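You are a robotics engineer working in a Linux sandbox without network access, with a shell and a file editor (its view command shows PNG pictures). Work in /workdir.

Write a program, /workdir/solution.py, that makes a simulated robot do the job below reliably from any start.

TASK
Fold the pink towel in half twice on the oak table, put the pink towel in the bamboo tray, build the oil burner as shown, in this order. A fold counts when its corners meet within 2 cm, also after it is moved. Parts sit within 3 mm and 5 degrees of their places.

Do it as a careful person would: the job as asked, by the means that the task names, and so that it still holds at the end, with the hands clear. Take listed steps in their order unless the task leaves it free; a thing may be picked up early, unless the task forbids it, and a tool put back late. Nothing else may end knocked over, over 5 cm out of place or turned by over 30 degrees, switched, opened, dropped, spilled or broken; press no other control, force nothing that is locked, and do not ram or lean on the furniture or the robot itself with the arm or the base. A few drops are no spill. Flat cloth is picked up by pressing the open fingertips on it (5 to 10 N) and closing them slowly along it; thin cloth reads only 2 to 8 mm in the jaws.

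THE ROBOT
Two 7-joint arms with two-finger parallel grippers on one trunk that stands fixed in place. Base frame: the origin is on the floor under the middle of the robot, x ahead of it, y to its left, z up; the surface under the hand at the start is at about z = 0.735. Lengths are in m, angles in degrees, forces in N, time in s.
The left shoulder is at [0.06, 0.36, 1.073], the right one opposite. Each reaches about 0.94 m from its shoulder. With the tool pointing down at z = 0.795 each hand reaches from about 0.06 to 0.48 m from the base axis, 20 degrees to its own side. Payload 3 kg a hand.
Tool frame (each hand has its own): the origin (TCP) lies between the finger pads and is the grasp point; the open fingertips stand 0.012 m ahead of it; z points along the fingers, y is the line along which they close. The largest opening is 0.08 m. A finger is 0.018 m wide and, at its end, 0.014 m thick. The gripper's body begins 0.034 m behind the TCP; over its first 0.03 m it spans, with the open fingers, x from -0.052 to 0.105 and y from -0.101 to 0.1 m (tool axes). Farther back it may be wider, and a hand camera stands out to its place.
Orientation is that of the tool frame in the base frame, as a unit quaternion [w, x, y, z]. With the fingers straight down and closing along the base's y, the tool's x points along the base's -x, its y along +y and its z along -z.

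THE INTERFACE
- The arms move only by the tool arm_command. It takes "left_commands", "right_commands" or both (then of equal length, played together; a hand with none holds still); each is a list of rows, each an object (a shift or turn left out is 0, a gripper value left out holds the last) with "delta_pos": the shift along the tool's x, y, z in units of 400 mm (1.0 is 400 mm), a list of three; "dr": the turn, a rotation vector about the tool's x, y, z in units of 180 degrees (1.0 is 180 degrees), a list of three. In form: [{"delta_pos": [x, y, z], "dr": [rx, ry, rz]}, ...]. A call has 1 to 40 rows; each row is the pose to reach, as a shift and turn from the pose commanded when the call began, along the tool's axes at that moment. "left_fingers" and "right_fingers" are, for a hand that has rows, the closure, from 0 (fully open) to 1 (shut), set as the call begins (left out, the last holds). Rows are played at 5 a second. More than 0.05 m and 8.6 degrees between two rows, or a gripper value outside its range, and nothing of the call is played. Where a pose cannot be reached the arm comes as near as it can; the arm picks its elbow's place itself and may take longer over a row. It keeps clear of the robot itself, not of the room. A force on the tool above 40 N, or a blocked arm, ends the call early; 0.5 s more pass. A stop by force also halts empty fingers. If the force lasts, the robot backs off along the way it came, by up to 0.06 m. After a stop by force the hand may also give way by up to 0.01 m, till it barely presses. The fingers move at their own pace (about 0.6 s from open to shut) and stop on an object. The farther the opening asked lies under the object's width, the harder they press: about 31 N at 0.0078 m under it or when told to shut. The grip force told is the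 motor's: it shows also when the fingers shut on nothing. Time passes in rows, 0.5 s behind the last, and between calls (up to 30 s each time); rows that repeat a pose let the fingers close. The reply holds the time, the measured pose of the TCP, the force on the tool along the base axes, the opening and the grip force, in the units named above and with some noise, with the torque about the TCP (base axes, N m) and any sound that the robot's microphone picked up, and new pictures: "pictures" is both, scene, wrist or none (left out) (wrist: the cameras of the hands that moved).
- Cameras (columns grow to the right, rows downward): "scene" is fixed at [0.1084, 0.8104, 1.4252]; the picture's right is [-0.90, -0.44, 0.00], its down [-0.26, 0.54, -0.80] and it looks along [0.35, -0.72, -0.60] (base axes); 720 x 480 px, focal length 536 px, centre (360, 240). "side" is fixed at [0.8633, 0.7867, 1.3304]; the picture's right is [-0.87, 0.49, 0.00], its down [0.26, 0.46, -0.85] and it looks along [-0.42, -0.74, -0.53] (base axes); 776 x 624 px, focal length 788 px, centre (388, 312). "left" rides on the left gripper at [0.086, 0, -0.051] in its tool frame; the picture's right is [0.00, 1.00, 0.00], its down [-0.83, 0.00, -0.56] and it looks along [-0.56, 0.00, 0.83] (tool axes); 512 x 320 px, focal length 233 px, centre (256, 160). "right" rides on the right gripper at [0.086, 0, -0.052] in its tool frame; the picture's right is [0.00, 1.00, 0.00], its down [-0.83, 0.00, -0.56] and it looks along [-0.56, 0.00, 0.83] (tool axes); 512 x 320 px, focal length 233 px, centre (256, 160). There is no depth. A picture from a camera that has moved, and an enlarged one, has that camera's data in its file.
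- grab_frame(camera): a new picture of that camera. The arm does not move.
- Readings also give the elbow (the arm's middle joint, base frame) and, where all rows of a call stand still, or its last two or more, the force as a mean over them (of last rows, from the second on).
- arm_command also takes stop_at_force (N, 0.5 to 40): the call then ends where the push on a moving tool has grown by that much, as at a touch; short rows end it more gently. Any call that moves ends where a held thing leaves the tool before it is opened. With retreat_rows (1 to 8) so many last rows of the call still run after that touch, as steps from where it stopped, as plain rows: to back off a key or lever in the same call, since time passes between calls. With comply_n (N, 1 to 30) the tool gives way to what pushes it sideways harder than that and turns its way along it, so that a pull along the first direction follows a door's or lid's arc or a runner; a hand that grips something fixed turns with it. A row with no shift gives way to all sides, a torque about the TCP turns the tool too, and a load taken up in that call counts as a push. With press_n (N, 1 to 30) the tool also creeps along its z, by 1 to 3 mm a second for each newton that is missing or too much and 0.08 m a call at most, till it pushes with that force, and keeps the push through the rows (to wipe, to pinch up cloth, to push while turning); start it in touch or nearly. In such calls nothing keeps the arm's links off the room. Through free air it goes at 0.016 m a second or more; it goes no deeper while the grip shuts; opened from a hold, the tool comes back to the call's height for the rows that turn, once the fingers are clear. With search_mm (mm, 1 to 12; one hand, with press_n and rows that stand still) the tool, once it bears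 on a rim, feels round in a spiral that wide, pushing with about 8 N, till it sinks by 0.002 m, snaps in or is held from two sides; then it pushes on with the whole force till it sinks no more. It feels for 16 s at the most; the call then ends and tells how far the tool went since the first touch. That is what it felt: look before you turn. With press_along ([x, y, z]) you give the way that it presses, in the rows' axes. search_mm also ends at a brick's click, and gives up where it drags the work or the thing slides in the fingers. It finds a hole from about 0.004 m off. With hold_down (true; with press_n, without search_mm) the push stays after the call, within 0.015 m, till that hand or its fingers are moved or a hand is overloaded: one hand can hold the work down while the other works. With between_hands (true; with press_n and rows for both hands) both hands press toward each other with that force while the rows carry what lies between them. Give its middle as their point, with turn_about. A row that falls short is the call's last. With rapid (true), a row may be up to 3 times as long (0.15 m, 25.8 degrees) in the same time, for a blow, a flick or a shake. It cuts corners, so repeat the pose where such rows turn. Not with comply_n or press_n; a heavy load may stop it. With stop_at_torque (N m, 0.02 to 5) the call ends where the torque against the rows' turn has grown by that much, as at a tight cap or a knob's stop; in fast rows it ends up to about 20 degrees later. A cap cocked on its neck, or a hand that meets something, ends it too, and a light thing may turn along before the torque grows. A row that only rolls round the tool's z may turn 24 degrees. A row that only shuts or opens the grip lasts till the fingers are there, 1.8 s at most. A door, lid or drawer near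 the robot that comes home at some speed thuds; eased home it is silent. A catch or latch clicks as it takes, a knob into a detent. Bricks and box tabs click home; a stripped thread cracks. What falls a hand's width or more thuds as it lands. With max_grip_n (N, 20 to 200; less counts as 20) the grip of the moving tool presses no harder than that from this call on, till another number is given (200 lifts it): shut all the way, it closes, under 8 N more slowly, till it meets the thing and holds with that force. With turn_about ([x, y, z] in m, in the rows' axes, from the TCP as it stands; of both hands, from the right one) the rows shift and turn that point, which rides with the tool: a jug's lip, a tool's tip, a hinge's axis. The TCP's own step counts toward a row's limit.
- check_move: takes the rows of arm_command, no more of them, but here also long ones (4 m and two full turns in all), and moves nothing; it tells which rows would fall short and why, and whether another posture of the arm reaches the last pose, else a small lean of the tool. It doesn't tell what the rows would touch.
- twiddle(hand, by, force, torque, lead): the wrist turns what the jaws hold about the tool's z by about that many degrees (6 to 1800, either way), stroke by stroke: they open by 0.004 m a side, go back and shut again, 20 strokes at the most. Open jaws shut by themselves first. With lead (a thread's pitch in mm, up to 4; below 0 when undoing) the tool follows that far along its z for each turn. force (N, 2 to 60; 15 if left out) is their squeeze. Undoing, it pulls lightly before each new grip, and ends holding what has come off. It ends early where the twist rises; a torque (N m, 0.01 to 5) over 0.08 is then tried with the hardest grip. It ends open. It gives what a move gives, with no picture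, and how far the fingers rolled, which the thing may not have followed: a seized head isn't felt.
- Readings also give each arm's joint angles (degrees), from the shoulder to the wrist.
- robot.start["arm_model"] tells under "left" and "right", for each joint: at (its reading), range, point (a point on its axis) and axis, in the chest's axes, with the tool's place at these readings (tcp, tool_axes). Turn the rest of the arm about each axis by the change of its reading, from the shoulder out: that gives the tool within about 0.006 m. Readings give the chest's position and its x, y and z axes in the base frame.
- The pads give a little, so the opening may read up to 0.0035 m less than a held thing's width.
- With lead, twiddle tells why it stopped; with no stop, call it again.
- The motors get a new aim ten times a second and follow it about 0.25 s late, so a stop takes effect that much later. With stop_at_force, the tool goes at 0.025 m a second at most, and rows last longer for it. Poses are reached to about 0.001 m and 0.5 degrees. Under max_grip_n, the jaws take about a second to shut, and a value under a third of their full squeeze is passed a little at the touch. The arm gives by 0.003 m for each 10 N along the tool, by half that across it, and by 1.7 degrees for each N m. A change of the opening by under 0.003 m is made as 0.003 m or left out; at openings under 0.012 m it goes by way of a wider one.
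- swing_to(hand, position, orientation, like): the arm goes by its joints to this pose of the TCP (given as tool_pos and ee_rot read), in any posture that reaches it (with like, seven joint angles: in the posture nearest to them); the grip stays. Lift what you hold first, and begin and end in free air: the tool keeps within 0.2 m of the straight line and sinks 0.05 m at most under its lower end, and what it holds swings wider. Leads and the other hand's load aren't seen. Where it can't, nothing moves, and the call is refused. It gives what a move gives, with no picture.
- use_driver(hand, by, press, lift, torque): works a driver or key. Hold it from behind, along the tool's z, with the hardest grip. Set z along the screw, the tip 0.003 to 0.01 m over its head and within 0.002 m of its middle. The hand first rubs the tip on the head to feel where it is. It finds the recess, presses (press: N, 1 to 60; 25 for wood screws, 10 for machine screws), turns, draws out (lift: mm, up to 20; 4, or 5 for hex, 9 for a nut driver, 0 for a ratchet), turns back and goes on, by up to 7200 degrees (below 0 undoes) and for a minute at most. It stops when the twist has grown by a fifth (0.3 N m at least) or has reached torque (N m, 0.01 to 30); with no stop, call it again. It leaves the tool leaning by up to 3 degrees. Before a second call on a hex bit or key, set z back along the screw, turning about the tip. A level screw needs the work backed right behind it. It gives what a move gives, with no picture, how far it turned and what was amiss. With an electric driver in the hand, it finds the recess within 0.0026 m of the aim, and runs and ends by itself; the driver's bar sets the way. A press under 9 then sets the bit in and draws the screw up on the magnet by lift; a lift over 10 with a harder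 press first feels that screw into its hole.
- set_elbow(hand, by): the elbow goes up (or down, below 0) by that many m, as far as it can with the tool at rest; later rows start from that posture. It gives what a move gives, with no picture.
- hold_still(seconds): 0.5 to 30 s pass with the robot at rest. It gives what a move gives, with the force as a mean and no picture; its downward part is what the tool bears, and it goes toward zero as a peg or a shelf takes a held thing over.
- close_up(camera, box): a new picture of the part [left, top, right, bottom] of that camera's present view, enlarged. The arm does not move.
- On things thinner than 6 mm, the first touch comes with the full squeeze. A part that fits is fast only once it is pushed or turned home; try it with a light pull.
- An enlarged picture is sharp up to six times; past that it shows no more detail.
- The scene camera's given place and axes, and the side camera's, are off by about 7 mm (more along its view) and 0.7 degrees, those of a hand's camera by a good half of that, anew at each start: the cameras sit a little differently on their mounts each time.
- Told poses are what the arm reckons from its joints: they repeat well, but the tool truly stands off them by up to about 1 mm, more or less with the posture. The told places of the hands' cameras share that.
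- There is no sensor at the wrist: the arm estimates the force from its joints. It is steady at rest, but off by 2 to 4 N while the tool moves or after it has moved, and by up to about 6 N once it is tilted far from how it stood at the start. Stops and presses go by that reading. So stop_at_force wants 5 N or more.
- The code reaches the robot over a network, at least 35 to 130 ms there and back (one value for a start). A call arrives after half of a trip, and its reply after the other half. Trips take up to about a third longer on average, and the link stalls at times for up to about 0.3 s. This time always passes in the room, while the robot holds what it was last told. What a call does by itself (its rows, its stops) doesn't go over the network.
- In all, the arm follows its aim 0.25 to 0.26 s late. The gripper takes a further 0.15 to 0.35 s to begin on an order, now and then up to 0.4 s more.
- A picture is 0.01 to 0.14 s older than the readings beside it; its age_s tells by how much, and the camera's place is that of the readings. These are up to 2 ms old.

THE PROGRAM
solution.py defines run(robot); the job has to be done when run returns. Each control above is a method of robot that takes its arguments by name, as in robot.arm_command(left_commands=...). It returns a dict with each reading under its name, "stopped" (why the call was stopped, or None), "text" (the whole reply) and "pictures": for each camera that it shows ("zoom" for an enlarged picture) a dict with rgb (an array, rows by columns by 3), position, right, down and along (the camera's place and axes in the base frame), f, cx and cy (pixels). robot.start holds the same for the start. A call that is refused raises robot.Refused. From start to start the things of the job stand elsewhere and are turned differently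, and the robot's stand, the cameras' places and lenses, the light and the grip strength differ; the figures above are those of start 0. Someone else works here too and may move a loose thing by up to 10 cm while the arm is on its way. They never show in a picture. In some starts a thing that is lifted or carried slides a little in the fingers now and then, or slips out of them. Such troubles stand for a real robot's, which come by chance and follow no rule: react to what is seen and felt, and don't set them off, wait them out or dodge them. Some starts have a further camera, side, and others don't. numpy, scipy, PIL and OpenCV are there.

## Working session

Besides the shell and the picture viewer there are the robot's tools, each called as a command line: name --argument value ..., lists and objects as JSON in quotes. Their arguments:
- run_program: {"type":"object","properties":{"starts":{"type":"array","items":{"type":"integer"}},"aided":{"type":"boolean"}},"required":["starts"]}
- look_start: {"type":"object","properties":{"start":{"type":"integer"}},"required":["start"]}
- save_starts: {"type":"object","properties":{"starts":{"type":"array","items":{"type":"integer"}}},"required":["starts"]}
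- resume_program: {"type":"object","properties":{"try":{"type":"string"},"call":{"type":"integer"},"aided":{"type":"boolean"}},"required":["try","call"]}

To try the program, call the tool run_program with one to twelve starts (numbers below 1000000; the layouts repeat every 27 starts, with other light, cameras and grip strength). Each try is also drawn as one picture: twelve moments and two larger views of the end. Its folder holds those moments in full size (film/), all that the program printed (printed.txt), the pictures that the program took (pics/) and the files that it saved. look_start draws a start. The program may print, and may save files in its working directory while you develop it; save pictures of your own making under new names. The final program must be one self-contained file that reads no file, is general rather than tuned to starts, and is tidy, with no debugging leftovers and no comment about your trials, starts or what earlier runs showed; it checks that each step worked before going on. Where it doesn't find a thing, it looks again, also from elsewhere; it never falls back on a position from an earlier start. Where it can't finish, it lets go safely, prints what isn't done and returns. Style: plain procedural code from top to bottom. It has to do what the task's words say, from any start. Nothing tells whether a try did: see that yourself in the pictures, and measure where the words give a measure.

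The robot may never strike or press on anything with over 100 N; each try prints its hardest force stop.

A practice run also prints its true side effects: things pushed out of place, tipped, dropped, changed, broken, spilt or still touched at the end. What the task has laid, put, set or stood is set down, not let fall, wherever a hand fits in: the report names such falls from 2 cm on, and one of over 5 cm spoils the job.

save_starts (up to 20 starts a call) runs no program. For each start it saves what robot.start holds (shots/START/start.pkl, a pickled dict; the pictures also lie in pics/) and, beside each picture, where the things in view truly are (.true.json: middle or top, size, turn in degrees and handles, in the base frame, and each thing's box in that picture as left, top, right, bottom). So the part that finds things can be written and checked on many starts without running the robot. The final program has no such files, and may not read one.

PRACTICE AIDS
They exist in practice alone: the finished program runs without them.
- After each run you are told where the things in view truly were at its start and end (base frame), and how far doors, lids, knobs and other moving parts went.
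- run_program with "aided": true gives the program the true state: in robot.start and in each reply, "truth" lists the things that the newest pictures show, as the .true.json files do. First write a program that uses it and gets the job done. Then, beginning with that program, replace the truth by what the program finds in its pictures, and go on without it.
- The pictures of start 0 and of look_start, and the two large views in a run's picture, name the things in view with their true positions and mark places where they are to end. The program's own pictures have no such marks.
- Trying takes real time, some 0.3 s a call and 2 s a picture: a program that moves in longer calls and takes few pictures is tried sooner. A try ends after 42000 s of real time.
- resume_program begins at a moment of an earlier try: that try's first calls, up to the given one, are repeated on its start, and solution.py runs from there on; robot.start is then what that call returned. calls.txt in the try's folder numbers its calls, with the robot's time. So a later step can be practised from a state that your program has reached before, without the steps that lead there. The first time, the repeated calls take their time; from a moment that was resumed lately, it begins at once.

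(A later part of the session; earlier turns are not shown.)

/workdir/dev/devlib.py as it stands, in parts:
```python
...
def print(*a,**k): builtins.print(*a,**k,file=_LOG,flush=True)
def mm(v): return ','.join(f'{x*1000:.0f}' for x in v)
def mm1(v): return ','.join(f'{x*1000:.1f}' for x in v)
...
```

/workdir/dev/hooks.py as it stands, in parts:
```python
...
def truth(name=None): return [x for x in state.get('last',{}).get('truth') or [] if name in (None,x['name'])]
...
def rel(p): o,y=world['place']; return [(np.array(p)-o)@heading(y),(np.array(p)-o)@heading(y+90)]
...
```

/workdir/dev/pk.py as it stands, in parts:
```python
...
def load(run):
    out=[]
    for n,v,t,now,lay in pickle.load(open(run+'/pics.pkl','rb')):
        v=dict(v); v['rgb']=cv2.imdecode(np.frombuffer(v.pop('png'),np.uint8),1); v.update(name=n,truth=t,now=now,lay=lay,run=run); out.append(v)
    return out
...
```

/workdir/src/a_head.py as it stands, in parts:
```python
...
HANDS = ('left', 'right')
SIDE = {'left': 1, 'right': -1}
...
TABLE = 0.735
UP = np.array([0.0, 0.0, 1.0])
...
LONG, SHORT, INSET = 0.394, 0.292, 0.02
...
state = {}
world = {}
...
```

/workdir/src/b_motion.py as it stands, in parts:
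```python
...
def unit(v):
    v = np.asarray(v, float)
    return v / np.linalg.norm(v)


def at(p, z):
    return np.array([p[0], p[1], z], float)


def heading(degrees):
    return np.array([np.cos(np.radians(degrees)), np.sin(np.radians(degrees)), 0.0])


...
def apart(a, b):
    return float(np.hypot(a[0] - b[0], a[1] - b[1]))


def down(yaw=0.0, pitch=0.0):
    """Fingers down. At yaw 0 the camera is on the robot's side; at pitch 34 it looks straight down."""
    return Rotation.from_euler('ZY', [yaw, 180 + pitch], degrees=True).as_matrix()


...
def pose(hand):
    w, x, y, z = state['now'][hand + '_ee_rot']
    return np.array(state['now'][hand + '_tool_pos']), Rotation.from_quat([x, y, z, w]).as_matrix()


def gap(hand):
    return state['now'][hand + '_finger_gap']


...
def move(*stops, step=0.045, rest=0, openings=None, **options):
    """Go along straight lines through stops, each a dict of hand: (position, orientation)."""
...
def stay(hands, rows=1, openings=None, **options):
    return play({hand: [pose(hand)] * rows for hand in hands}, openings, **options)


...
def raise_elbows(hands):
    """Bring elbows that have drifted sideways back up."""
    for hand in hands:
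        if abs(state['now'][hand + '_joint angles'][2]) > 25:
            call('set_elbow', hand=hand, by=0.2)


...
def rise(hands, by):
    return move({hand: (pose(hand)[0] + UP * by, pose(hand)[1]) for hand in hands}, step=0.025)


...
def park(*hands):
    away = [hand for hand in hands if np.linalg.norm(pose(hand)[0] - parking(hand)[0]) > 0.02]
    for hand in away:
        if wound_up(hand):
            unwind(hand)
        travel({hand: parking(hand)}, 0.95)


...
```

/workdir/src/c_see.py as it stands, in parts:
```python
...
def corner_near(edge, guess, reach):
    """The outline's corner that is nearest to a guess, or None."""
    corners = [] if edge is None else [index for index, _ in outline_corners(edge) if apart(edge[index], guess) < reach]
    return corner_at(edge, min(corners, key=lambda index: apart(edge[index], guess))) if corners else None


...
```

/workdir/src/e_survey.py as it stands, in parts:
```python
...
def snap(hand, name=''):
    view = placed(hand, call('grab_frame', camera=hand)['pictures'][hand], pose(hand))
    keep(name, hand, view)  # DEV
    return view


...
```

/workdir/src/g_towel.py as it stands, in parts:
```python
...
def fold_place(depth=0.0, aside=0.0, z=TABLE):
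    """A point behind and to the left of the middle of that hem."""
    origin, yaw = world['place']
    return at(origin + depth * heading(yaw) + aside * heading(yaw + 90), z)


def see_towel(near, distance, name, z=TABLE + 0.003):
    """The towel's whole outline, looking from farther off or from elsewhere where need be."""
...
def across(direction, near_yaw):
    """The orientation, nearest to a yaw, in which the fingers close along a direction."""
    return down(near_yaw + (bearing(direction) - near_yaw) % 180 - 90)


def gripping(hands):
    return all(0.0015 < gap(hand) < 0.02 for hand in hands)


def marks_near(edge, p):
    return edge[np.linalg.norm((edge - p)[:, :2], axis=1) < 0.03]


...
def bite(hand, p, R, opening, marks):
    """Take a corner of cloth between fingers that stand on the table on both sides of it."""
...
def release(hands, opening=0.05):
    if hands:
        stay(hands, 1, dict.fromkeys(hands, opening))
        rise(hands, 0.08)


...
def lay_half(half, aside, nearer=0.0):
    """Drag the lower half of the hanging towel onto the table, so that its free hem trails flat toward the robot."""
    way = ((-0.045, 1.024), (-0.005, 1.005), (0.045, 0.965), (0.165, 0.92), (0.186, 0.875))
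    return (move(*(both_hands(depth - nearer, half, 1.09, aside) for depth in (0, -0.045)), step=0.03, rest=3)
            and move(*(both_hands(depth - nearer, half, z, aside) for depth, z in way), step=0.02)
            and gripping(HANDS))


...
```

```bash
cd /workdir && cat dev/hooks.py dev/devlib.py dev/full.sh dev/res.py dev/nob.py dev/z6.py dev/tt.py dev/off.py
```

```text
PICS=[]
def keep(name,hand,view):
    r=state.get('last',{}); v=dict(view,hand=hand); v['png']=cv2.imencode('.png',v.pop('rgb'))[1].tobytes()
    PICS.append((name,v,r.get('truth'),{k:x for k,x in state['now'].items() if k not in('pictures','truth','text','arm_model')},dict(state.get('lay',{}),call=state.get('calls'),world={k:x for k,x in copy.deepcopy(world).items() if k!='heap'})))
    if name in('spread','strip','packet','tray','half','top'):
        t=truth('pink towel')
        if t:
            c=np.array(t[0]['own_corners']); state['c']=c
            if name=='strip':
                l=np.argsort(c[:,1]); r=sorted(l[:2],key=lambda k:c[k,2]); l=sorted(l[2:],key=lambda k:-c[k,2]); state['roles']=o=r+l; q=np.array([rel(p) for p in c])
                print(f"@{state['calls']} STRIP L {mm(q[o[2]]-q[o[3]])} R {mm(q[o[1]]-q[o[0]])}")
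            elif name in('packet','tray'):
                o=state.get('roles',np.argsort(c[:,2])); off=(t[0]['centre']-world['bamboo'][0])[:2]; tr=abs(off[1])<.1
                q=np.array([(p[1],-p[0]) if tr else rel(p) for p in c])[o]
                print(f"@{state['calls']} {'TRAY' if tr else 'PACKET'} spread {mm([max(apart(p,q) for p in c for q in c)])} :",' '.join(mm(p-q[0]) for p in q[1:]),'| at',mm(off))
            elif name=='spread': print(f"@{state['calls']} t={state['now']['t']} spread: open {t[0]['lies_open']}",' '.join(mm(rel(p)) for p in c))
def dump(): pickle.dump(PICS,open('pics.pkl','wb'))
def truth(name=None): return [x for x in state.get('last',{}).get('truth') or [] if name in (None,x['name'])]
_call=call
def call(name,**a):
    state['calls']=state.get('calls',0)+1; r=_call(name,**a)
    if r.get('pictures'): state['last']=r
    return r
def lay(name): return [t for t in LAYOUTS[state['lay']['n']] if t['name']==name]
def guess_layout(T):
    return min(LAYOUTS,key=lambda s:sum(min([apart(t.get('centre',t.get('top')),u.get('centre',u.get('top'))) for u in LAYOUTS[s] if u['name']==t['name']] or [0]) for t in T))
def note_survey(*sc):
    o=f'survey {np.round(sc,2)}'
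    if 'lay' in state:
        b=lay('bamboo tray')[0]; b=np.array(b.get('top') or b['centre']); o+=f" layout {state['lay']['n']} table {mm([world['front']-b[0]+.2,world['middle']-b[1]-.345])} bamboo {mm((world['bamboo'][0]-b)[:2])}"
        for t in lay('oil burner leaflet'): o+=f" leaflet {mm((world['leaflet'][0]-t['centre']+.0965*heading(t['yaw']+90))[:2])}"
    print(o)
def note_parts(sc): print(f"@{state['calls']} parts",np.round(sc,2))
def near_true(kind,p):
    c=[t for t in truth() if KIND.get(t['name'])==kind]
    return min(c,key=lambda t:apart(t['centre'],p)) if c else None
def note_fit(tag,kind,foot,score,seat=None):
    t=near_true(kind,foot); e=apart(foot,t['centre']) if t else 0
    if seat is not None:
        B=truth('burner base'); o=''
        if t and B: o=f" true: tilt {t['tilt']} foot {t['foot_top_z'][0]} r {mm([apart(t['centre'],B[0]['centre'])])}"
        print(f"  {kind} seat off {mm1([apart(foot,seat)])} q {score:.2f}"+o)
    elif score<.5 or e>.0025: print(f"  {tag} {kind} q {score:.2f} err {mm1([e])}",t and t['tilt'])
def note_plan(part,plan): print(f"@{state['calls']} {part['kind']} {plan[0][0]} yaws {yaw_of(plan[0],plan[1]):.0f},{yaw_of(plan[0],plan[2]):.0f} pitch {np.degrees(np.arcsin(plan[1][2,0])):.0f}",end=' ')
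def note_depth(hand,p): print('dz',mm1([pose(hand)[0][2]-p[2]]),end=' ')
def note_base(c,yaw,score):
    B=truth('burner base'); print(f"[base {score:.2f} {mm1([apart(c,B[0]['centre'])]) if B else ''}]",end='')
def note_grip(tag,h): print(f"  @{state['calls']} taut {mm([apart(pose('left')[0],pose('right')[0])])} gaps {mm1([gap(h) for h in HANDS])}" if tag=='taut' else f"@{state['calls']} {tag} gap {mm1([gap(h)])} z {mm(pose(h)[0][2:])}")
def note_shift(h,s,m): print(f"  {h[0]} shift {mm(s[:2])} ({mm1([np.median(m)])})",end=' ')
def note_hem(score,a,b,plans,qa,qb): print(f"  hem {score:.2f} {mm(rel(a))} {mm(rel(b))} len {mm([apart(a,b)])} q {qa:.2f} {qb:.2f} {''.join('-' if not p else 'P' if p[1] else 'B' for p in plans.values())}")
def note_one(h,tip,inward):
    t=truth('pink towel'); print(f"  @{state['calls']} one {h[0]} {mm(rel(tip))} dir {bearing(inward):.0f}",t and 'true '+mm([min(apart(tip,c) for c in t[0]['own_corners'])]))
def note_half(cs):
    c=state.get('c'); print('  half',[None if k is None else mm(rel(k[0]))+('' if c is None else ' err '+mm((k[0]-min(c,key=lambda p:np.linalg.norm(p-k[0])))[:2])) for k in cs])
def note_tips(h,l,r,a,b):
    t=truth('pink towel'); z=t and [min(t[0]['own_corners'],key=lambda c:apart(c,p)) for p in(a,b)]
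    print(f'  tips {h[0]}:{l:.2f},{r:.2f}',z and mm([apart(z[0],a),apart(z[1],b)]))
def note_miss(ends): print(f"  @{state['calls']} MISS {miss(ends):.1f}",*(mm(pose(h)[0]-e[0]) for h,e in ends.items()))
def note_before(k):
    for h in HANDS[k-1:]: snap(h,'before%d'%k)
    t=truth('pink towel')
    if t:
        c=np.array(t[0]['own_corners']); q=np.array([rel(p) for p in c])
        if k==1:
            l=np.argsort(c[:,1]); o=sorted(l[:2],key=lambda k:c[k,2])+sorted(l[2:],key=lambda k:-c[k,2])
            print(f"@{state['calls']} BEFORE L {mm(q[o[2]]-q[o[3]])},{mm([c[o[2],2]-TABLE])} R {mm(q[o[1]]-q[o[0]])},{mm([c[o[1],2]-TABLE])}")
        else:
            o=state['roles']; print(f"@{state['calls']} BEFORE",*(f'{mm(q[j]-q[o[0]])},{mm([c[j,2]-TABLE])}' for j in o[1:]),'hand',mm(np.array(rel(pose('right')[0]))-q[o[0]]))
def note_box(sides,fill): print(f'  box {mm(sides)} fill {fill:.2f}')
def note_spot(d,r): print(f'  spot D {mm([d])} room {mm([r])}',end='')
def note_top(s,c): print('  top',s and mm((s[0]-c)[:2]),'rim gap',mm([c[1]-world['bamboo'][0][1]-.115]))
def note_joints(t,h,over=0):
    j=state['now'][h+'_joint angles']
    if abs(j[4])>=over: print(f"  {t} {h[0]} {np.round(j).astype(int).tolist()}",end='\n' if 'to' in t else ' ')
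def rel(p): o,y=world['place']; return [(np.array(p)-o)@heading(y),(np.array(p)-o)@heading(y+90)]
_run=run
def run(robot):
    if robot.start.get('truth'): state['lay']={'n':guess_layout(robot.start['truth'])}
    try: _run(robot)
    except Exception: print(traceback.format_exc())
    finally: print('END t',state['now']['t'],'calls',state.get('calls')); dump()
import builtins, pickle, time, copy, traceback, warnings
_LOG=open('log.txt','w')
def print(*a,**k): builtins.print(*a,**k,file=_LOG,flush=True)
def mm(v): return ','.join(f'{x*1000:.0f}' for x in v)
def mm1(v): return ','.join(f'{x*1000:.1f}' for x in v)
def extra(r): return ' '.join(l for l in r['text'].split('\n') if not l.startswith(('left_','right_','chest','t:','left joints','right joints','head pan','stops so far')))
def log_reply(r,options={}):
    import re
    e=re.sub(r'stops so far: \d+, the hardest at \d+ N','',extra(r)).strip().replace('; the commanded pose is now the measured one','').replace(' (the readings are from after the stop)','')
    if e and not ('stop_at_force' in options and 'limit' not in e and 'left the tool' not in e and 'reach' not in e): print(f"  [@{state.get('calls')} {e[:250]}]")
KIND={'unlit tealight':'tealight','burner chimney':'chimney','oil dish':'dish','geranium oil bottle':'bottle'}
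#!/bin/bash
cd /workdir; dev/mk.sh src/[b-h]_*.py dev/layouts.py dev/hooks.py "$@"
# res.py RUN NAME index extra.py : build solution.py that resumes with the world of that picture
import sys,subprocess; sys.path.insert(0,'/workdir/dev')
from pk import load
import numpy as np,pickle,glob,os
W={}
for r in sorted(glob.glob('/workdir/runs/'+sys.argv[1])):
    A=load(r); V=[v for v in A if v['name']==sys.argv[2]]
    if not V: continue
    v=V[int(sys.argv[3])]; M={}
    for u in A:
        p,R=u['tool']; al=np.array([-0.5623,0,0.8269]); ri=R.T@u['right']
        M[u['hand']+' mount']=np.r_[R.T@(u['position']-p),np.arcsin(np.cross([0,1,0],ri)@al)]
    W[round(v['now']['t'],1)]=dict(v['lay'],M=M,joints=None); print(os.path.basename(r),'call',v['lay']['call'],'t',v['now']['t'])
open('/workdir/tmp/res_w.py','w').write('WORLDS=pickle.loads(%r)\n'%pickle.dumps(W)+'''
def _run(robot):
    state.update(robot=robot,now=robot.start,calls=0)
    L=WORLDS[min(WORLDS,key=lambda t:abs(t-robot.start['t']))]; world.update(L['world']); state['lay']={'n':L['n']}; state.update(L['M'])
    robot.start=dict(robot.start,**{'left_joint angles':[7,7,6,108,-1,65,13],'right_joint angles':[7,7,5,110,-1,63,12]})
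    job()
''')
subprocess.run(['/workdir/dev/full.sh','tmp/res_w.py',*sys.argv[4:]])
def build_burner(): pass
def job():
    def show(t): print(t,state['now']['t'],np.round(state['now']['right_joint angles']).astype(int).tolist(),np.round(state['now']['right_elbow'],3).tolist(),np.round(pose('right')[0],3))
    show('before')
    for k in range(2):
        try: r=call('set_elbow',hand='right',by=0.2); print(extra(r))
        except Exception as e: print(e)
        show('after')
    for p in((0.41,-0.27,0.86),(0.38,-0.25,1.0),(0.36,-0.22,1.08)):
        cross_over({'right':(np.array(p),down(90))},0.8); show('moved')
        try: r=call('set_elbow',hand='right',by=0.2); print(extra(r))
        except Exception as e: print(e)
        show('after')
# tt.py GLOB [maxchars] : very terse towel log
import sys,glob,re
for r in sorted(glob.glob('/workdir/runs/'+sys.argv[1])):
    o=[]
    for l in open(r+'/log.txt'):
        l=l.strip()
        if m:=re.search(r'@(\d+) t=\S+ spread: open (\S+)',l): o.append(f'\n@{m[1]} S{m[2][1:]}')
        if m:=re.search(r'hem \S+ \S+ \S+ len (\d+) q \S+ \S+ (\S\S)',l): o.append(m[2]+m[1])
        if m:=re.search(r'one (\w) \S+ dir \S+ (true (\d+))?',l): o.append(f'1{m[1]}({m[3]})')
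        if m:=re.search(r'(bite|edge) gap (\S+)',l):
            if not 3<float(m[2])<6.5: o.append(m[1][0]+m[2])
        if m:=re.search(r'@(\d+) taut (\d+)',l): o.append(f'T{m[2]}')
        if m:=re.search(r'tips (.*)',l): o.append('<'+m[1].replace('0.','.')+'>')
        if l.startswith('half') and 'None' in l: o.append('half?')
        if m:=re.search(r'@(\d+) (STRIP|PACKET|TRAY|BEFORE) (.*?)( \| at.*)?$',l): o.append(f"{'' if m[2]=='BEFORE' else chr(10)}@{m[1]} {m[2][:3]} {m[3]}")
        if m:=re.search(r'box (\S+) fill (\S+)',l): o.append(f'[{m[1]} {m[2][1:]}]')
        if m:=re.search(r'\[@(\d+) (.*)\]',l):
            k='slip' if 'left the tool' in l else 'MEET' if 'meet' in l else 'LIM' if 'reach' in l else 'F40' if 'force on' in l else 'STOP:'+m[2][:40]
            o.append(f'!{k}@{m[1]}')
        if m:=re.search(r'MISS (\S+)',l): o.append('m'+m[1])
        if m:=re.search(r'spot D (\d+) room (\S+)',l): o.append(f'D{m[1]}/{m[2]}')
        if m:=re.search(r'(\w+) seat off (\S+) q (\S+)( true: tilt (\S+) foot (\S+) r (\d+))?',l): o.append(f'{m[1][:4]}:{m[2]}/{m[3][1:]}'+(f'({m[5]},{m[6][2:]},{m[7]})' if m[4] else ''))
        if m:=re.search(r'(pre|at) (\w+) q (\S+) err (\S+)',l): o.append(f'{m[1]}-{m[2][:4]}{m[3][1:]}/{m[4]}')
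        if m:=re.search(r'unwind (\w)',l): o.append('U'+m[1])
        if l.startswith(('END','Not','Trace','NOTE')) or 'Error' in l: o.append('\n'+l)
    o=[x for k,x in enumerate(o) if k==0 or re.sub(r'@\d+','',x)!=re.sub(r'@\d+','',o[k-1])]
    print('==',r.split('/')[-1],' '.join(o)[:int(sys.argv[2]) if len(sys.argv)>2 else 1500])
# offline access to the solution's parts
import sys,glob; sys.path.insert(0,'/workdir/dev')
from pk import load
from mont import mont
from layouts import LAYOUTS
for f in sorted(glob.glob('/workdir/src/[a-e]_*.py')): exec(compile(open(f).read(),f,'exec'))
def mm(v): return ','.join(f'{x*1000:.0f}' for x in v)
def mm1(v): return ','.join(f'{x*1000:.1f}' for x in v)
KIND={'unlit tealight':'tealight','burner chimney':'chimney','oil dish':'dish','geranium oil bottle':'bottle'}
def prep(v):
    h=v['hand']; state['now']=v['now']
    if 'tool' not in v: v['tool']=pose(h); v['gap']=gap(h)
    for k in('position','right','down','along'): v[k]=np.array(v[k],float)
    L=LAYOUTS[v['lay']['n']]; b=[t for t in L if t['name']=='bamboo tray'][0]; b=np.array(b.get('top') or b['centre'])
    world.update(bamboo=(at(b,.755),0),front=b[0]-.2,middle=b[1]+.345); return v
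def views(pat,*names):
    for r in sorted(glob.glob('/workdir/runs/'+pat)):
        try: V=load(r)
        except FileNotFoundError: continue
        for v in V:
            if not names or v['name'].startswith(names): yield prep(v)
def bgr(v): return v['rgb'][:,:,::-1].copy()
def draw(im,v,P,col=(255,0,0),closed=True):
    cv2.polylines(im,[((project(v,P)-.5)*16).round().astype(np.int32)],closed,col,1,cv2.LINE_AA,4)
def label(im,v,P,s,col=(255,0,0)):
    u,w=project(v,P); cv2.circle(im,(int(u),int(w)),3,col,1); cv2.putText(im,s,(int(u)+4,int(w)),0,.4,col)
def tag(v): return v['run'].split('/')[-1].replace('_start','/')+' '+v['name']

def true_of(v,name):
    return [t for t in LAYOUTS[v['lay']['n']] if t['name']==name]
_M={}
def calibrated(V):
    out=[]
    for v in V:
        k=(v['run'],v['hand'])
        if k not in _M:
            m,q=fit_mount({k:x for k,x in v.items() if k!='gap'},v['gap']); _M[k]=m
            if q<.4: print('weak mount',k,q)
        out.append(mounted(v,v['tool'],_M[k]))
    return out
```

```bash
cd /workdir && cat dev/st.py dev/g8.py dev/shear.py dev/pk.py dev/mont.py; ls runs | tail -40; python3 - <<'E'
import sys; sys.path.insert(0,'dev')
from pk import load
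V=load('runs/058_start3')
for v in V[::-1]:
    if v['name']=='packet':
        print([t for t in v['truth'] if t['name']=='pink towel']); break
E
```

```text
# st.py GLOB... : fold statistics
import sys,glob,re,numpy as np
N=r'(-?\d+)'
rows=[]
for g in sys.argv[1:]:
  for r in sorted(glob.glob('/workdir/runs/'+g)):
    try: L=open(r+'/log.txt').read().split('\n')
    except: continue
    gaps=[];h=None;taut=None
    for l in L:
        if m:=re.search(r'edge gap (\S+)',l): gaps.append(float(m[1]))
        if m:=re.search(r'taut (\d+) gaps (\S+),(\S+)',l): taut=[float(x) for x in m.groups()]
        if m:=re.search(rf"half \['{N},{N} err {N},{N}', '{N},{N} err {N},{N}'",l): h=[int(x) for x in m.groups()]
        if (m:=re.search(rf'STRIP L {N},{N} R {N},{N}',l)) and h and taut:
            s=[int(x) for x in m.groups()]; rows.append(h+s+taut)
            print(r.split('/')[-1].replace('_start','/').ljust(7),f'T{taut[0]:.0f} L land {h[0]:3} err {h[2]:2} gap {taut[1]} -> {s[0]:3},{s[1]:3} | R land {h[4]:3} err {h[6]:2} gap {taut[2]} -> {s[2]:3},{s[3]:3}'); h=None
R=np.array(rows); land=np.r_[R[:,0],R[:,4]]; x=np.r_[R[:,8],R[:,10]]; gp=np.r_[R[:,13],R[:,14]]; ok=abs(x)<30
print('x mean',x[ok].mean().round(1),'sd',x[ok].std().round(1),'corr land',np.corrcoef(land[ok],x[ok])[0,1].round(2),'gap',np.corrcoef(gp[ok],x[ok])[0,1].round(2),np.polyfit(land[ok],x[ok],1).round(2))
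import sys,glob,re; sys.path.insert(0,'/workdir/dev')
from pk import load
from mont import mont
I=[]
for r in sorted(glob.glob('/workdir/runs/058*')):
    E=re.findall(r'STRIP L (-?\d+),\S+ R (-?\d+)',open(r+'/log.txt').read()); V=[v for v in load(r) if v['name']=='before1']
    for k,v in enumerate(V): I.append((int(E[k//2][k%2]),v['rgb'][60:320,126:386,::-1][:,::1 if v['hand']=='left' else -1].copy(),r.split('start')[1]+v['hand'][0]+f" g{v['gap']*1000:.1f}"))
I.sort(key=lambda x:x[0]); mont([i[1] for i in I],'/workdir/tmp/a.png',7,230,labels=[f'{i[0]} {i[2]}' for i in I])
import sys; sys.path.insert(0,'/workdir/dev')
from off import *
for r in sorted(glob.glob('/workdir/runs/'+sys.argv[1])):
    try: V=load(r)
    except Exception: continue
    last={}
    for v in V:
        t=[x for x in v['truth'] or [] if x['name']=='pink towel']
        if t and v['name'] in('strip','packet','tray'): last[v['name']]=np.array(t[0]['own_corners'])
    if 'packet' not in last or 'strip' not in last: continue
    s=last['strip']; right=np.argsort(s[:,1])[:2]; left=np.argsort(s[:,1])[2:]
    order=[*sorted(right,key=lambda k:s[k,2]),*sorted(left,key=lambda k:-s[k,2])]
    o=r.split('/')[-1].replace('_start','/')+f" L {mm((s[order[2]]-s[order[3]])[:2])} R {mm((s[order[1]]-s[order[0]])[:2])}"
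    for n in('packet','tray'):
        if n in last:
            c=last[n][order]; d=c-c[0]
            if n=='tray': d=np.stack([d[:,1],-d[:,0],d[:,2]],1)
            o+=f" | {n} {mm([max(apart(p,q) for p in c for q in c)])}/{mm([max(np.linalg.norm(p-q) for p in c for q in c)])}: "+' '.join(mm(x) for x in d[1:])
    print(o)
import pickle,glob,cv2,numpy as np,sys
sys.path.insert(0,'/workdir/dev')
from mont import mont
def load(run):
    out=[]
    for n,v,t,now,lay in pickle.load(open(run+'/pics.pkl','rb')):
        v=dict(v); v['rgb']=cv2.imdecode(np.frombuffer(v.pop('png'),np.uint8),1); v.update(name=n,truth=t,now=now,lay=lay,run=run); out.append(v)
    return out
if __name__=='__main__':
    # pk.py glob cols width names(comma) [from to]
    V=[v for r in sorted(glob.glob('/workdir/runs/'+sys.argv[1])) for v in load(r) if any(v['name'].startswith(k) for k in sys.argv[4].split(','))]
    if len(sys.argv)>5: V=V[int(sys.argv[5]):int(sys.argv[6])]
    mont([v['rgb'][:,:,::-1].copy() for v in V],'/workdir/tmp/a.png',int(sys.argv[2]),int(sys.argv[3]),labels=[v['run'].split('start')[1]+' '+v['name'] for v in V]); print(len(V))
import sys,cv2,numpy as np
def mont(files,out,cols=3,w=None,labels=None):
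    ims=[cv2.imread(f) if isinstance(f,str) else f for f in files]
    w=w or ims[0].shape[1]
    h=int(ims[0].shape[0]*w/ims[0].shape[1])
    o=[]
    for i,im in enumerate(ims):
        s=min(w/im.shape[1],h/im.shape[0])
        r=cv2.resize(im,(int(im.shape[1]*s+.001),int(im.shape[0]*s+.001)),interpolation=cv2.INTER_AREA if s<1 else cv2.INTER_CUBIC)
        c=np.zeros((h,w,3),np.uint8); c[:r.shape[0],:r.shape[1]]=r[:h,:w]
        lab=labels[i] if labels else (files[i][-28:] if isinstance(files[i],str) else str(i))
        cv2.putText(c,str(lab),(3,14),0,.45,(0,0,0),3);cv2.putText(c,str(lab),(3,14),0,.45,(0,255,255),1)
        o.append(c)
    while len(o)%cols:o.append(np.zeros_like(o[0]))
    cv2.imwrite(out,np.vstack([np.hstack(o[i:i+cols]) for i in range(0,len(o),cols)]))
if __name__=='__main__':
    mont(sys.argv[4:],sys.argv[1],int(sys.argv[2]),int(sys.argv[3]) or None)
036_start2
037_start2
038_start5
039_start8
040_start5
041_start8
042_start2
043_start5
044_start8
045_start2
046_start2
047_start2
048_start8
049_start5
050_start14
051_start0
051_start1
051_start14
051_start9
052_start9
053_start9
054_start0
054_start1
054_start14
054_start9
055_start1
055_start12
055_start14
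055_start9
056_start14
057_start12
057_start14
057_start20
057_start7
058_start13
058_start2
058_start3
058_start4
058_start5
058_start6
[{'name': 'pink towel', 'centre': [0.666, -0.372, 0.757], 'corners': [[0.571, -0.412, 0.759], [0.758, -0.466, 0.747], [0.766, -0.338, 0.76], [0.603, -0.278, 0.756]], 'top_z': 0.784, 'own_corners': [[0.741, -0.458, 0.759], [0.742, -0.441, 0.743], [0.746, -0.46, 0.743], [0.758, -0.466, 0.747]], 'lies_open': 0.25}]
```

```bash
cd /workdir && python3 dev/st.py '05[1-8]*' '04*' | tail -40; python3 dev/tt.py '058*' 900
```

```text
054/0   T353 L land -11 err -1 gap 3.8 ->  10,-12 | R land -11 err -2 gap 5.3 ->  -1, 12
054/1   T353 L land  10 err -5 gap 4.7 ->   4, -4 | R land  18 err -6 gap 4.4 ->   1, 11
054/9   T354 L land   4 err -5 gap 6.9 ->   1, -5 | R land -21 err -3 gap 2.7 ->   6, 14
055/1   T354 L land -19 err -6 gap 2.9 ->   0,-13 | R land -19 err -3 gap 4.4 ->   5,  3
055/12  T353 L land  15 err -3 gap 4.3 ->  -4,-22 | R land  -1 err -4 gap 4.2 ->  -2, -2
055/9   T353 L land   8 err -2 gap 4.4 -> -13,-14 | R land  15 err -6 gap 3.8 ->   6, -3
055/9   T353 L land   8 err -4 gap 4.2 ->   3,-15 | R land  23 err -22 gap 4.2 -> -19,  1
057/12  T371 L land  17 err -3 gap 4.2 ->   5,-18 | R land -21 err -3 gap 2.9 ->  11, -3
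057/20  T366 L land   4 err -4 gap 4.2 ->   4,-10 | R land  25 err -4 gap 4.0 ->   2,  4
057/7   T382 L land  45 err  1 gap 4.4 ->   0, 11 | R land  -7 err  0 gap 3.7 ->   1,  6
057/7   T369 L land   6 err -4 gap 4.4 ->  -5, -6 | R land  18 err -2 gap 4.4 ->   3,  7
057/7   T375 L land  -6 err -12 gap 4.1 -> -11, -4 | R land  -7 err -1 gap 3.0 ->   5,  0
057/7   T365 L land  -5 err -14 gap 4.4 ->  14,  4 | R land  16 err  0 gap 5.6 ->   8,  6
058/13  T363 L land   5 err -3 gap 3.7 ->  -4,-10 | R land -14 err -3 gap 4.3 ->  10,  6
058/2   T363 L land   5 err -4 gap 4.4 ->  -8,-11 | R land -21 err  0 gap 2.6 ->  10, -3
058/3   T357 L land   5 err -2 gap 4.3 -> -16,-10 | R land  10 err -5 gap 4.3 -> -18, -4
058/4   T367 L land  10 err -2 gap 6.2 ->  -5,-18 | R land  10 err -3 gap 4.8 -> -11, -6
058/5   T356 L land  16 err -26 gap 3.3 -> -27,-15 | R land -13 err -3 gap 3.2 ->   6, -7
058/5   T367 L land   0 err -4 gap 6.1 ->   5,-19 | R land -17 err -3 gap 4.8 ->  -1,  6
058/6   T360 L land   5 err -3 gap 6.3 ->  18, 16 | R land   7 err -4 gap 3.8 ->   0, -4
x mean -0.2 sd 9.4 corr land -0.35 gap 0.03 [-0.22  0.45]
== 058_start13 
@36 S.35 BB194 1l(3) 1r(1) T479 <l:.85,.05 2,4> 1l(1) m1.0 T357 
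@89 S.86 PP402 T363 @119 BEF L 25,-10,29 R 28,-1,39 
@125 STR L -4,-10 R 10,6 [413,154 .95] e8.9 D71/14 @140 BEF 10,7,24 2,64,54 9,76,40 hand 65,46 
@143 PAC spread 17 : 5,4 -9,-5 -8,3 [210,161 .95] b11.8 
@158 TRA spread 23 : 1,2 -19,-8 -22,0 [213,165 .93] teal:0.8/.90(0,747,0) !STOP:the left tool went since the first touch@194 chim:3.3/.69(0,747,1) chim:0.4/.62(0,747,0) dish:0.4/.75(0,808,0) bott:0.4/.62(0,747,61) bott:0.8/.58(0,747,59) 
END t 481.8 calls 255
== 058_start2 
@47 S.34 BB254 b6.7 T304 
@76 S.87 PB374 T361 
@110 S.86 PP395 e7.8 T363 @143 BEF L 24,-15,25 R 28,-7,27 
@150 STR L -8,-11 R 10,-3 [416,153 .94] e9.2 D71/14 @165 BEF 10,-2,9 -3,73,51 8,82,39 hand 60,49 
@168 PAC spread 26 : 11,-2 -15,1 -10,11 [203,163 .95] !F40@176 b16.3 
@184 TRA spread 30 : 4,-6 -23,-5 -24,4 [210,167 .93] teal:0.9/.93(0,747,1) chim:6.9/.18(0,747,0) chim:5.2/.20(0,747,1) chim:5.8/.24(0,747,1) chim:4.9/.23(0,747,0) chim:6.0/.17(0,747,1) chim:4.7/.20(0,747,1) 
Not done: the chimney does not sit in its place 
END t 515.5 calls 297
== 058_start3 
@47 S.34 BB254 T315 
@76 S.9 PP390 m1.1 T357 @107 BEF L 30,-7,25 R 27,-5,35 
@113 STR L -16,-10 R -18,-4 [426,161 .90] e7.2 D72/14 @128 BEF -18,-3,4 -7,21,68 9,51,52 hand 50,43 
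@131 PAC spread 23 : -17,-4 -21,-9 -5,4 [203,162 .94] b11.2 
@146 TRA spread 30 : -19,-4 -25,-16 -17,1 [214,158 .88] teal:0.5/.92(0,747,0) chim:1.1/.66(0,747,1) dish:0.2/.72(0,808,1) !slip@206 bott:0.5/.57(0,747,60) bott:0.7/.70(0,747,60) 
END t 437.1 calls 247
== 058_start4 
@36 S.33 BB249 b6.8 T342 
@65 S.87 PP396 e6.8 T367 @97 BEF L 21,-9,35 R 27,-10,25 
@105 STR L -5,-18 R -11,-6 [422,154 .93] e7.9 D70/14 @120 BEF -11,-5,8 -7,5,43 9,17,51 hand 57,32 
@123 PAC spread 13 : -10,-5 -13,0 -6,6 [204,156 .95] b12.1 
@139 TRA spread 22 : -9,-9 -17,-8 -22,-3 [211,160 .90] teal:0.7/.93(0,747,1) chim:0.3/.71(0,747,0) dish:1.7/.77(0,808,1) bott:0.7/.65(0,747,61) !STOP:the left tool went since the first touch@217 bott:5.0/.64(0,747,61) !STOP:the left tool went since the first touch@232 bott:2.2/.68(0,747,60) 
END t 440.9 calls 237
== 058_start5 
@36 S.32 BB256 m1.1 T315 
@66 S.84 PB395 T359 
@98 S.86 PP399 e7.0 T356 @129 BEF L 14,-19,25 R 28,-12,39 
@136 STR L -27,-15 R 6,-7 [436,155 .91] 
@138 S.52 1l(118) 
@145 S.52 1l(122) 
@151 S.52 1l(122) b2.2 1r(6) T465 <l:.05,.02 88,5> 1l(25) b7.3 T480 <r:.14,.72 3,1> 1r(2) T328 
@229 S.83 BP401 e6.5 T357 
@263 S.88 BB400 T366 
@296 S.85 BB396 T372 
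@327 S.81 PP401 e7.0 T367 @357 BEF L 26,-13,38 R 28,-6,32 
@365 STR L 5,-19 R -1,6 [427,160 .90] e7.2 D55/5 @380 BEF -1,5,13 -13,25,28 12,65,55 hand 48,42 
@383 PAC spread 35 : 0,4 -13,21 -24,25 [203,169 .93] b12.4 m1.2 
@399 TRA spread 181 : -105,-147 -113,-125 -123,-120 [222,165 .89] b9.5 
@414 TRA spread 173 : -52,-143 -73,-133 -96,-144 [211,158 .89] b7.5 
@431 TRA spread 175 : -56,-118 -75,-123 -102,-142 [217,158 .90] b8.3 
@446 TRA spread 176 : -46,-110 -47,-146 -78,-158 [217,157 .87] teal:0.3/.92(0,747,0) chim:0.2/.28(0,747,0) chim:0.1
== 058_start6 
@47 S.33 BB257 b7.0 T326 
@76 S.82 PB363 m1.0 T363 
@114 S.88 PP399 e0.0 T360 @158 BEF L 21,-13,29 R 28,2,27 
@166 STR L 18,16 R -0,-4 [419,162 .89] e7.0 D71/14 @182 BEF -0,-3,9 24,71,37 -2,6,55 hand 56,42 
@187 PAC spread 16 : -1,-3 1,1 -8,-12 [207,156 .95] !F40@198 b8.8 
@204 PAC spread 14 : -0,-4 -4,2 -11,-8 [208,156 .92] b8.8 
@221 PAC spread 16 : -0,-6 -3,0 -12,-10 [210,158 .89] b8.0 
@239 TRA spread 23 : 2,-15 -7,1 -20,-10 [213,162 .93] teal:1.4/.88(0,747,1) chim:0.9/.30(0,747,0) pre-dish.11/66.8 !slip@297 dish:1.6/.53(0,808,1) bott:1.0/.57(0,747,59) !STOP:the left tool went since the first touch@349 bott:4.7/.71(0,747,60) bott:0.6/.69(0,747,61) 
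END t 683.7 calls 369
```

```bash
cd /workdir && cat > dev/x6.py <<'E'
X=dict(tw=45)
def both_hands(depth, half, z, aside=0.0):
    return {hand: (fold_place(depth, aside + SIDE[hand] * half, z), down(world['place'][1] - X['tw'] * SIDE[hand])) for hand in HANDS}
def corners_rel(name,look=True):
    if look:
        for h in HANDS: snap(h,name)
    c=np.array(truth('pink towel')[0]['own_corners']); return c
def cycle(depth,opening,z,wide,aside=0.02,short=0.02,slack=0.0):
    edge=see_towel(fold_place(0.1),0.37,'spread'); c=state['c']
    park('right'); idx={}
    for h in HANDS:
        k=corner_near(edge,fold_place(0,SIDE[h]*LONG/2+aside),0.07)
        if k is None: print('no corner'); return False
        tip,a,b=k; inw=unit(a+b); idx[h]=int(np.argmin([apart(tip,p) for p in c]))
        R=across(np.cross(inw,UP),-45*SIDE[h])
        if not bite(h,tip+depth*inw,R,opening,marks_near(edge,tip)): release(HANDS); return True
        p=pose(h)[0]
        if h=='left': move({h:(p+UP*0.008-0.008*heading(90),R)})
    half=min(apart(pose('left')[0],pose('right')[0])/2,0.18)-0.008
    lifted={h:(at(pose(h)[0],0.8),pose(h)[1]) for h in HANDS}
    if not(move(lifted,both_hands(0.1,half,0.95,aside),both_hands(0.1,half,1.07,aside),step=0.035) and gripping(HANDS)): print('lost'); return False
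    raise_elbows(HANDS)
    half=LONG/2-1.414*depth+slack
    move(*(both_hands(d,half,1.07,aside) for d in (0.14,0.1,0.06,0.1)),step=0.048,rest=3)
    f=[state['now'][h+'_contact_force'][1] for h in HANDS]
    if not lay_half(half,aside,-0.03): print('lay failed'); return False
    def hem(d,z): return both_hands(d,half,z,aside)
    move(hem(0.13,0.862),hem(0.08,0.815),hem(short+0.01,0.772),step=0.02)
    move(hem(short,z),step=0.008,rest=1)
    P={h:np.array(rel(pose(h)[0])) for h in HANDS}
    c0=corners_rel('pre')
    stay(HANDS,2,dict.fromkeys(HANDS,wide))
    rise(HANDS,0.06)
    c1=corners_rel('post')
    print('CYC',depth,opening,z,wide,'gaps',mm1([gap(h) for h in HANDS]),'F',f,*(f"| {h[0]} pre {mm(rel(c0[idx[h]])-P[h])},{mm([c0[idx[h],2]-TABLE])} post {mm(rel(c1[idx[h]])-P[h])},{mm([c1[idx[h],2]-TABLE])}" for h in HANDS))
    return True
def job():
    for a in [(0.018,0.054,0.756,0.045)]*2+[(0.028,0.04,0.756,0.04)]*2:
        if not cycle(*a): break
E
python3 dev/res.py '058_start2' spread -1 dev/x6.py
```

```text
058_start2 call 110 t 221.0
```

resume_program --try "058_start2" --call 110 --aided true

```text
start 2: the program ran to its end; ended at 390 s after 95 calls; force stops 0; side effects: none; picture: runs/059_start2/film.png
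truly, at the start (base frame, m): pink towel middle [0.55, -0.074, 0.754], its own corners [[0.551, -0.006, 0.738], [0.428, -0.101, 0.738], [0.634, -0.185, 0.74], [0.641, 0.035, 0.741]], 34% lying open; oak table top [0.685, -0.09, 0.735], turned -90.0 degrees; bamboo tray top [0.545, -0.435, 0.74], turned -90.0 degrees; burner base middle [0.613, 0.245, 0.746], turned -90.0 degrees; unlit tealight middle [0.49, 0.094, 0.743], turned -142.0 degrees; burner chimney middle [0.748, 0.223, 0.769], turned -14.0 degrees; oil dish middle [0.482, 0.295, 0.749], turned 95.0 degrees; geranium oil bottle middle [0.432, 0.41, 0.765], turned -139.0 degrees; geranium oil bottle middle [0.462, 0.034, 0.765], turned 160.0 degrees; burner parts tray middle [0.535, 0.255, 0.739], turned -90.0 degrees; bamboo tray middle [0.545, -0.435, 0.745], turned -90.0 degrees; oil burner leaflet middle [0.824, -0.043, 0.868], turned -93.0 degrees
truly, at the end (base frame, m): pink towel middle [0.486, -0.093, 0.742], its own corners [[0.433, 0.093, 0.74], [0.481, -0.299, 0.74], [0.387, -0.271, 0.769], [0.37, 0.084, 0.739]], 54% lying open; oak table top [0.685, -0.09, 0.735], turned -90.0 degrees; bamboo tray top [0.545, -0.435, 0.74], turned -90.0 degrees; burner base middle [0.613, 0.245, 0.746], turned -90.0 degrees; unlit tealight middle [0.486, 0.188, 0.747], turned 98.0 degrees; burner chimney middle [0.748, 0.223, 0.769], turned -14.0 degrees; oil dish middle [0.482, 0.295, 0.749], turned 95.0 degrees; geranium oil bottle middle [0.432, 0.41, 0.765], turned -139.0 degrees; geranium oil bottle middle [0.528, 0.387, 0.765], turned 160.0 degrees; burner parts tray middle [0.535, 0.255, 0.739], turned -90.0 degrees; bamboo tray middle [0.545, -0.435, 0.745], turned -90.0 degrees; oil burner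 leaflet middle [0.824, -0.043, 0.868], turned -93.0 degrees
```

```bash
cd /workdir && cat runs/059_start2/log.txt | cut -c1-200; python3 dev/pk.py '059*' 4 400 pre,post
```

```text
@2 t=222.2 spread: open 0.86 234,196 210,-187 7,-184 12,210
  l shift -2,1 (1.1) @12 bite gap 4.4 z 750
  r shift -7,19 (1.1) @20 bite gap 4.8 z 750
CYC 0.018 0.054 0.756 0.045 gaps 44.8,44.8 F [-0.8, 0.9] | l pre -13,13,22 post -19,7,7 | r pre -17,-16,18 post -12,-18,20
@35 t=281.0 spread: open 0.54 42,196 94,-198 8,-170 2,198
  l shift 0,-2 (1.1) @43 bite gap 4.1 z 747
  r shift 8,16 (2.1) @51 bite gap 4.4 z 750
CYC 0.018 0.054 0.756 0.045 gaps 45.1,44.4 F [-2.1, 1.4] | l pre -12,12,19 post -16,9,3 | r pre -24,-4,33 post -19,-10,35
@66 t=335.3 spread: open 0.54 70,205 93,-192 1,-161 4,200
  l shift -2,1 (0.5) @73 bite gap 4.8 z 751
  r shift 11,31 (4.1) @82 t=367.7 spread: open 0.54 66,203 93,-192 -0,-160 1,196
  l shift -1,2 (1.2) @90 bite gap 4.1 z 751
  r shift 13,28 (4.2) END t 389.6 calls 95
8
```

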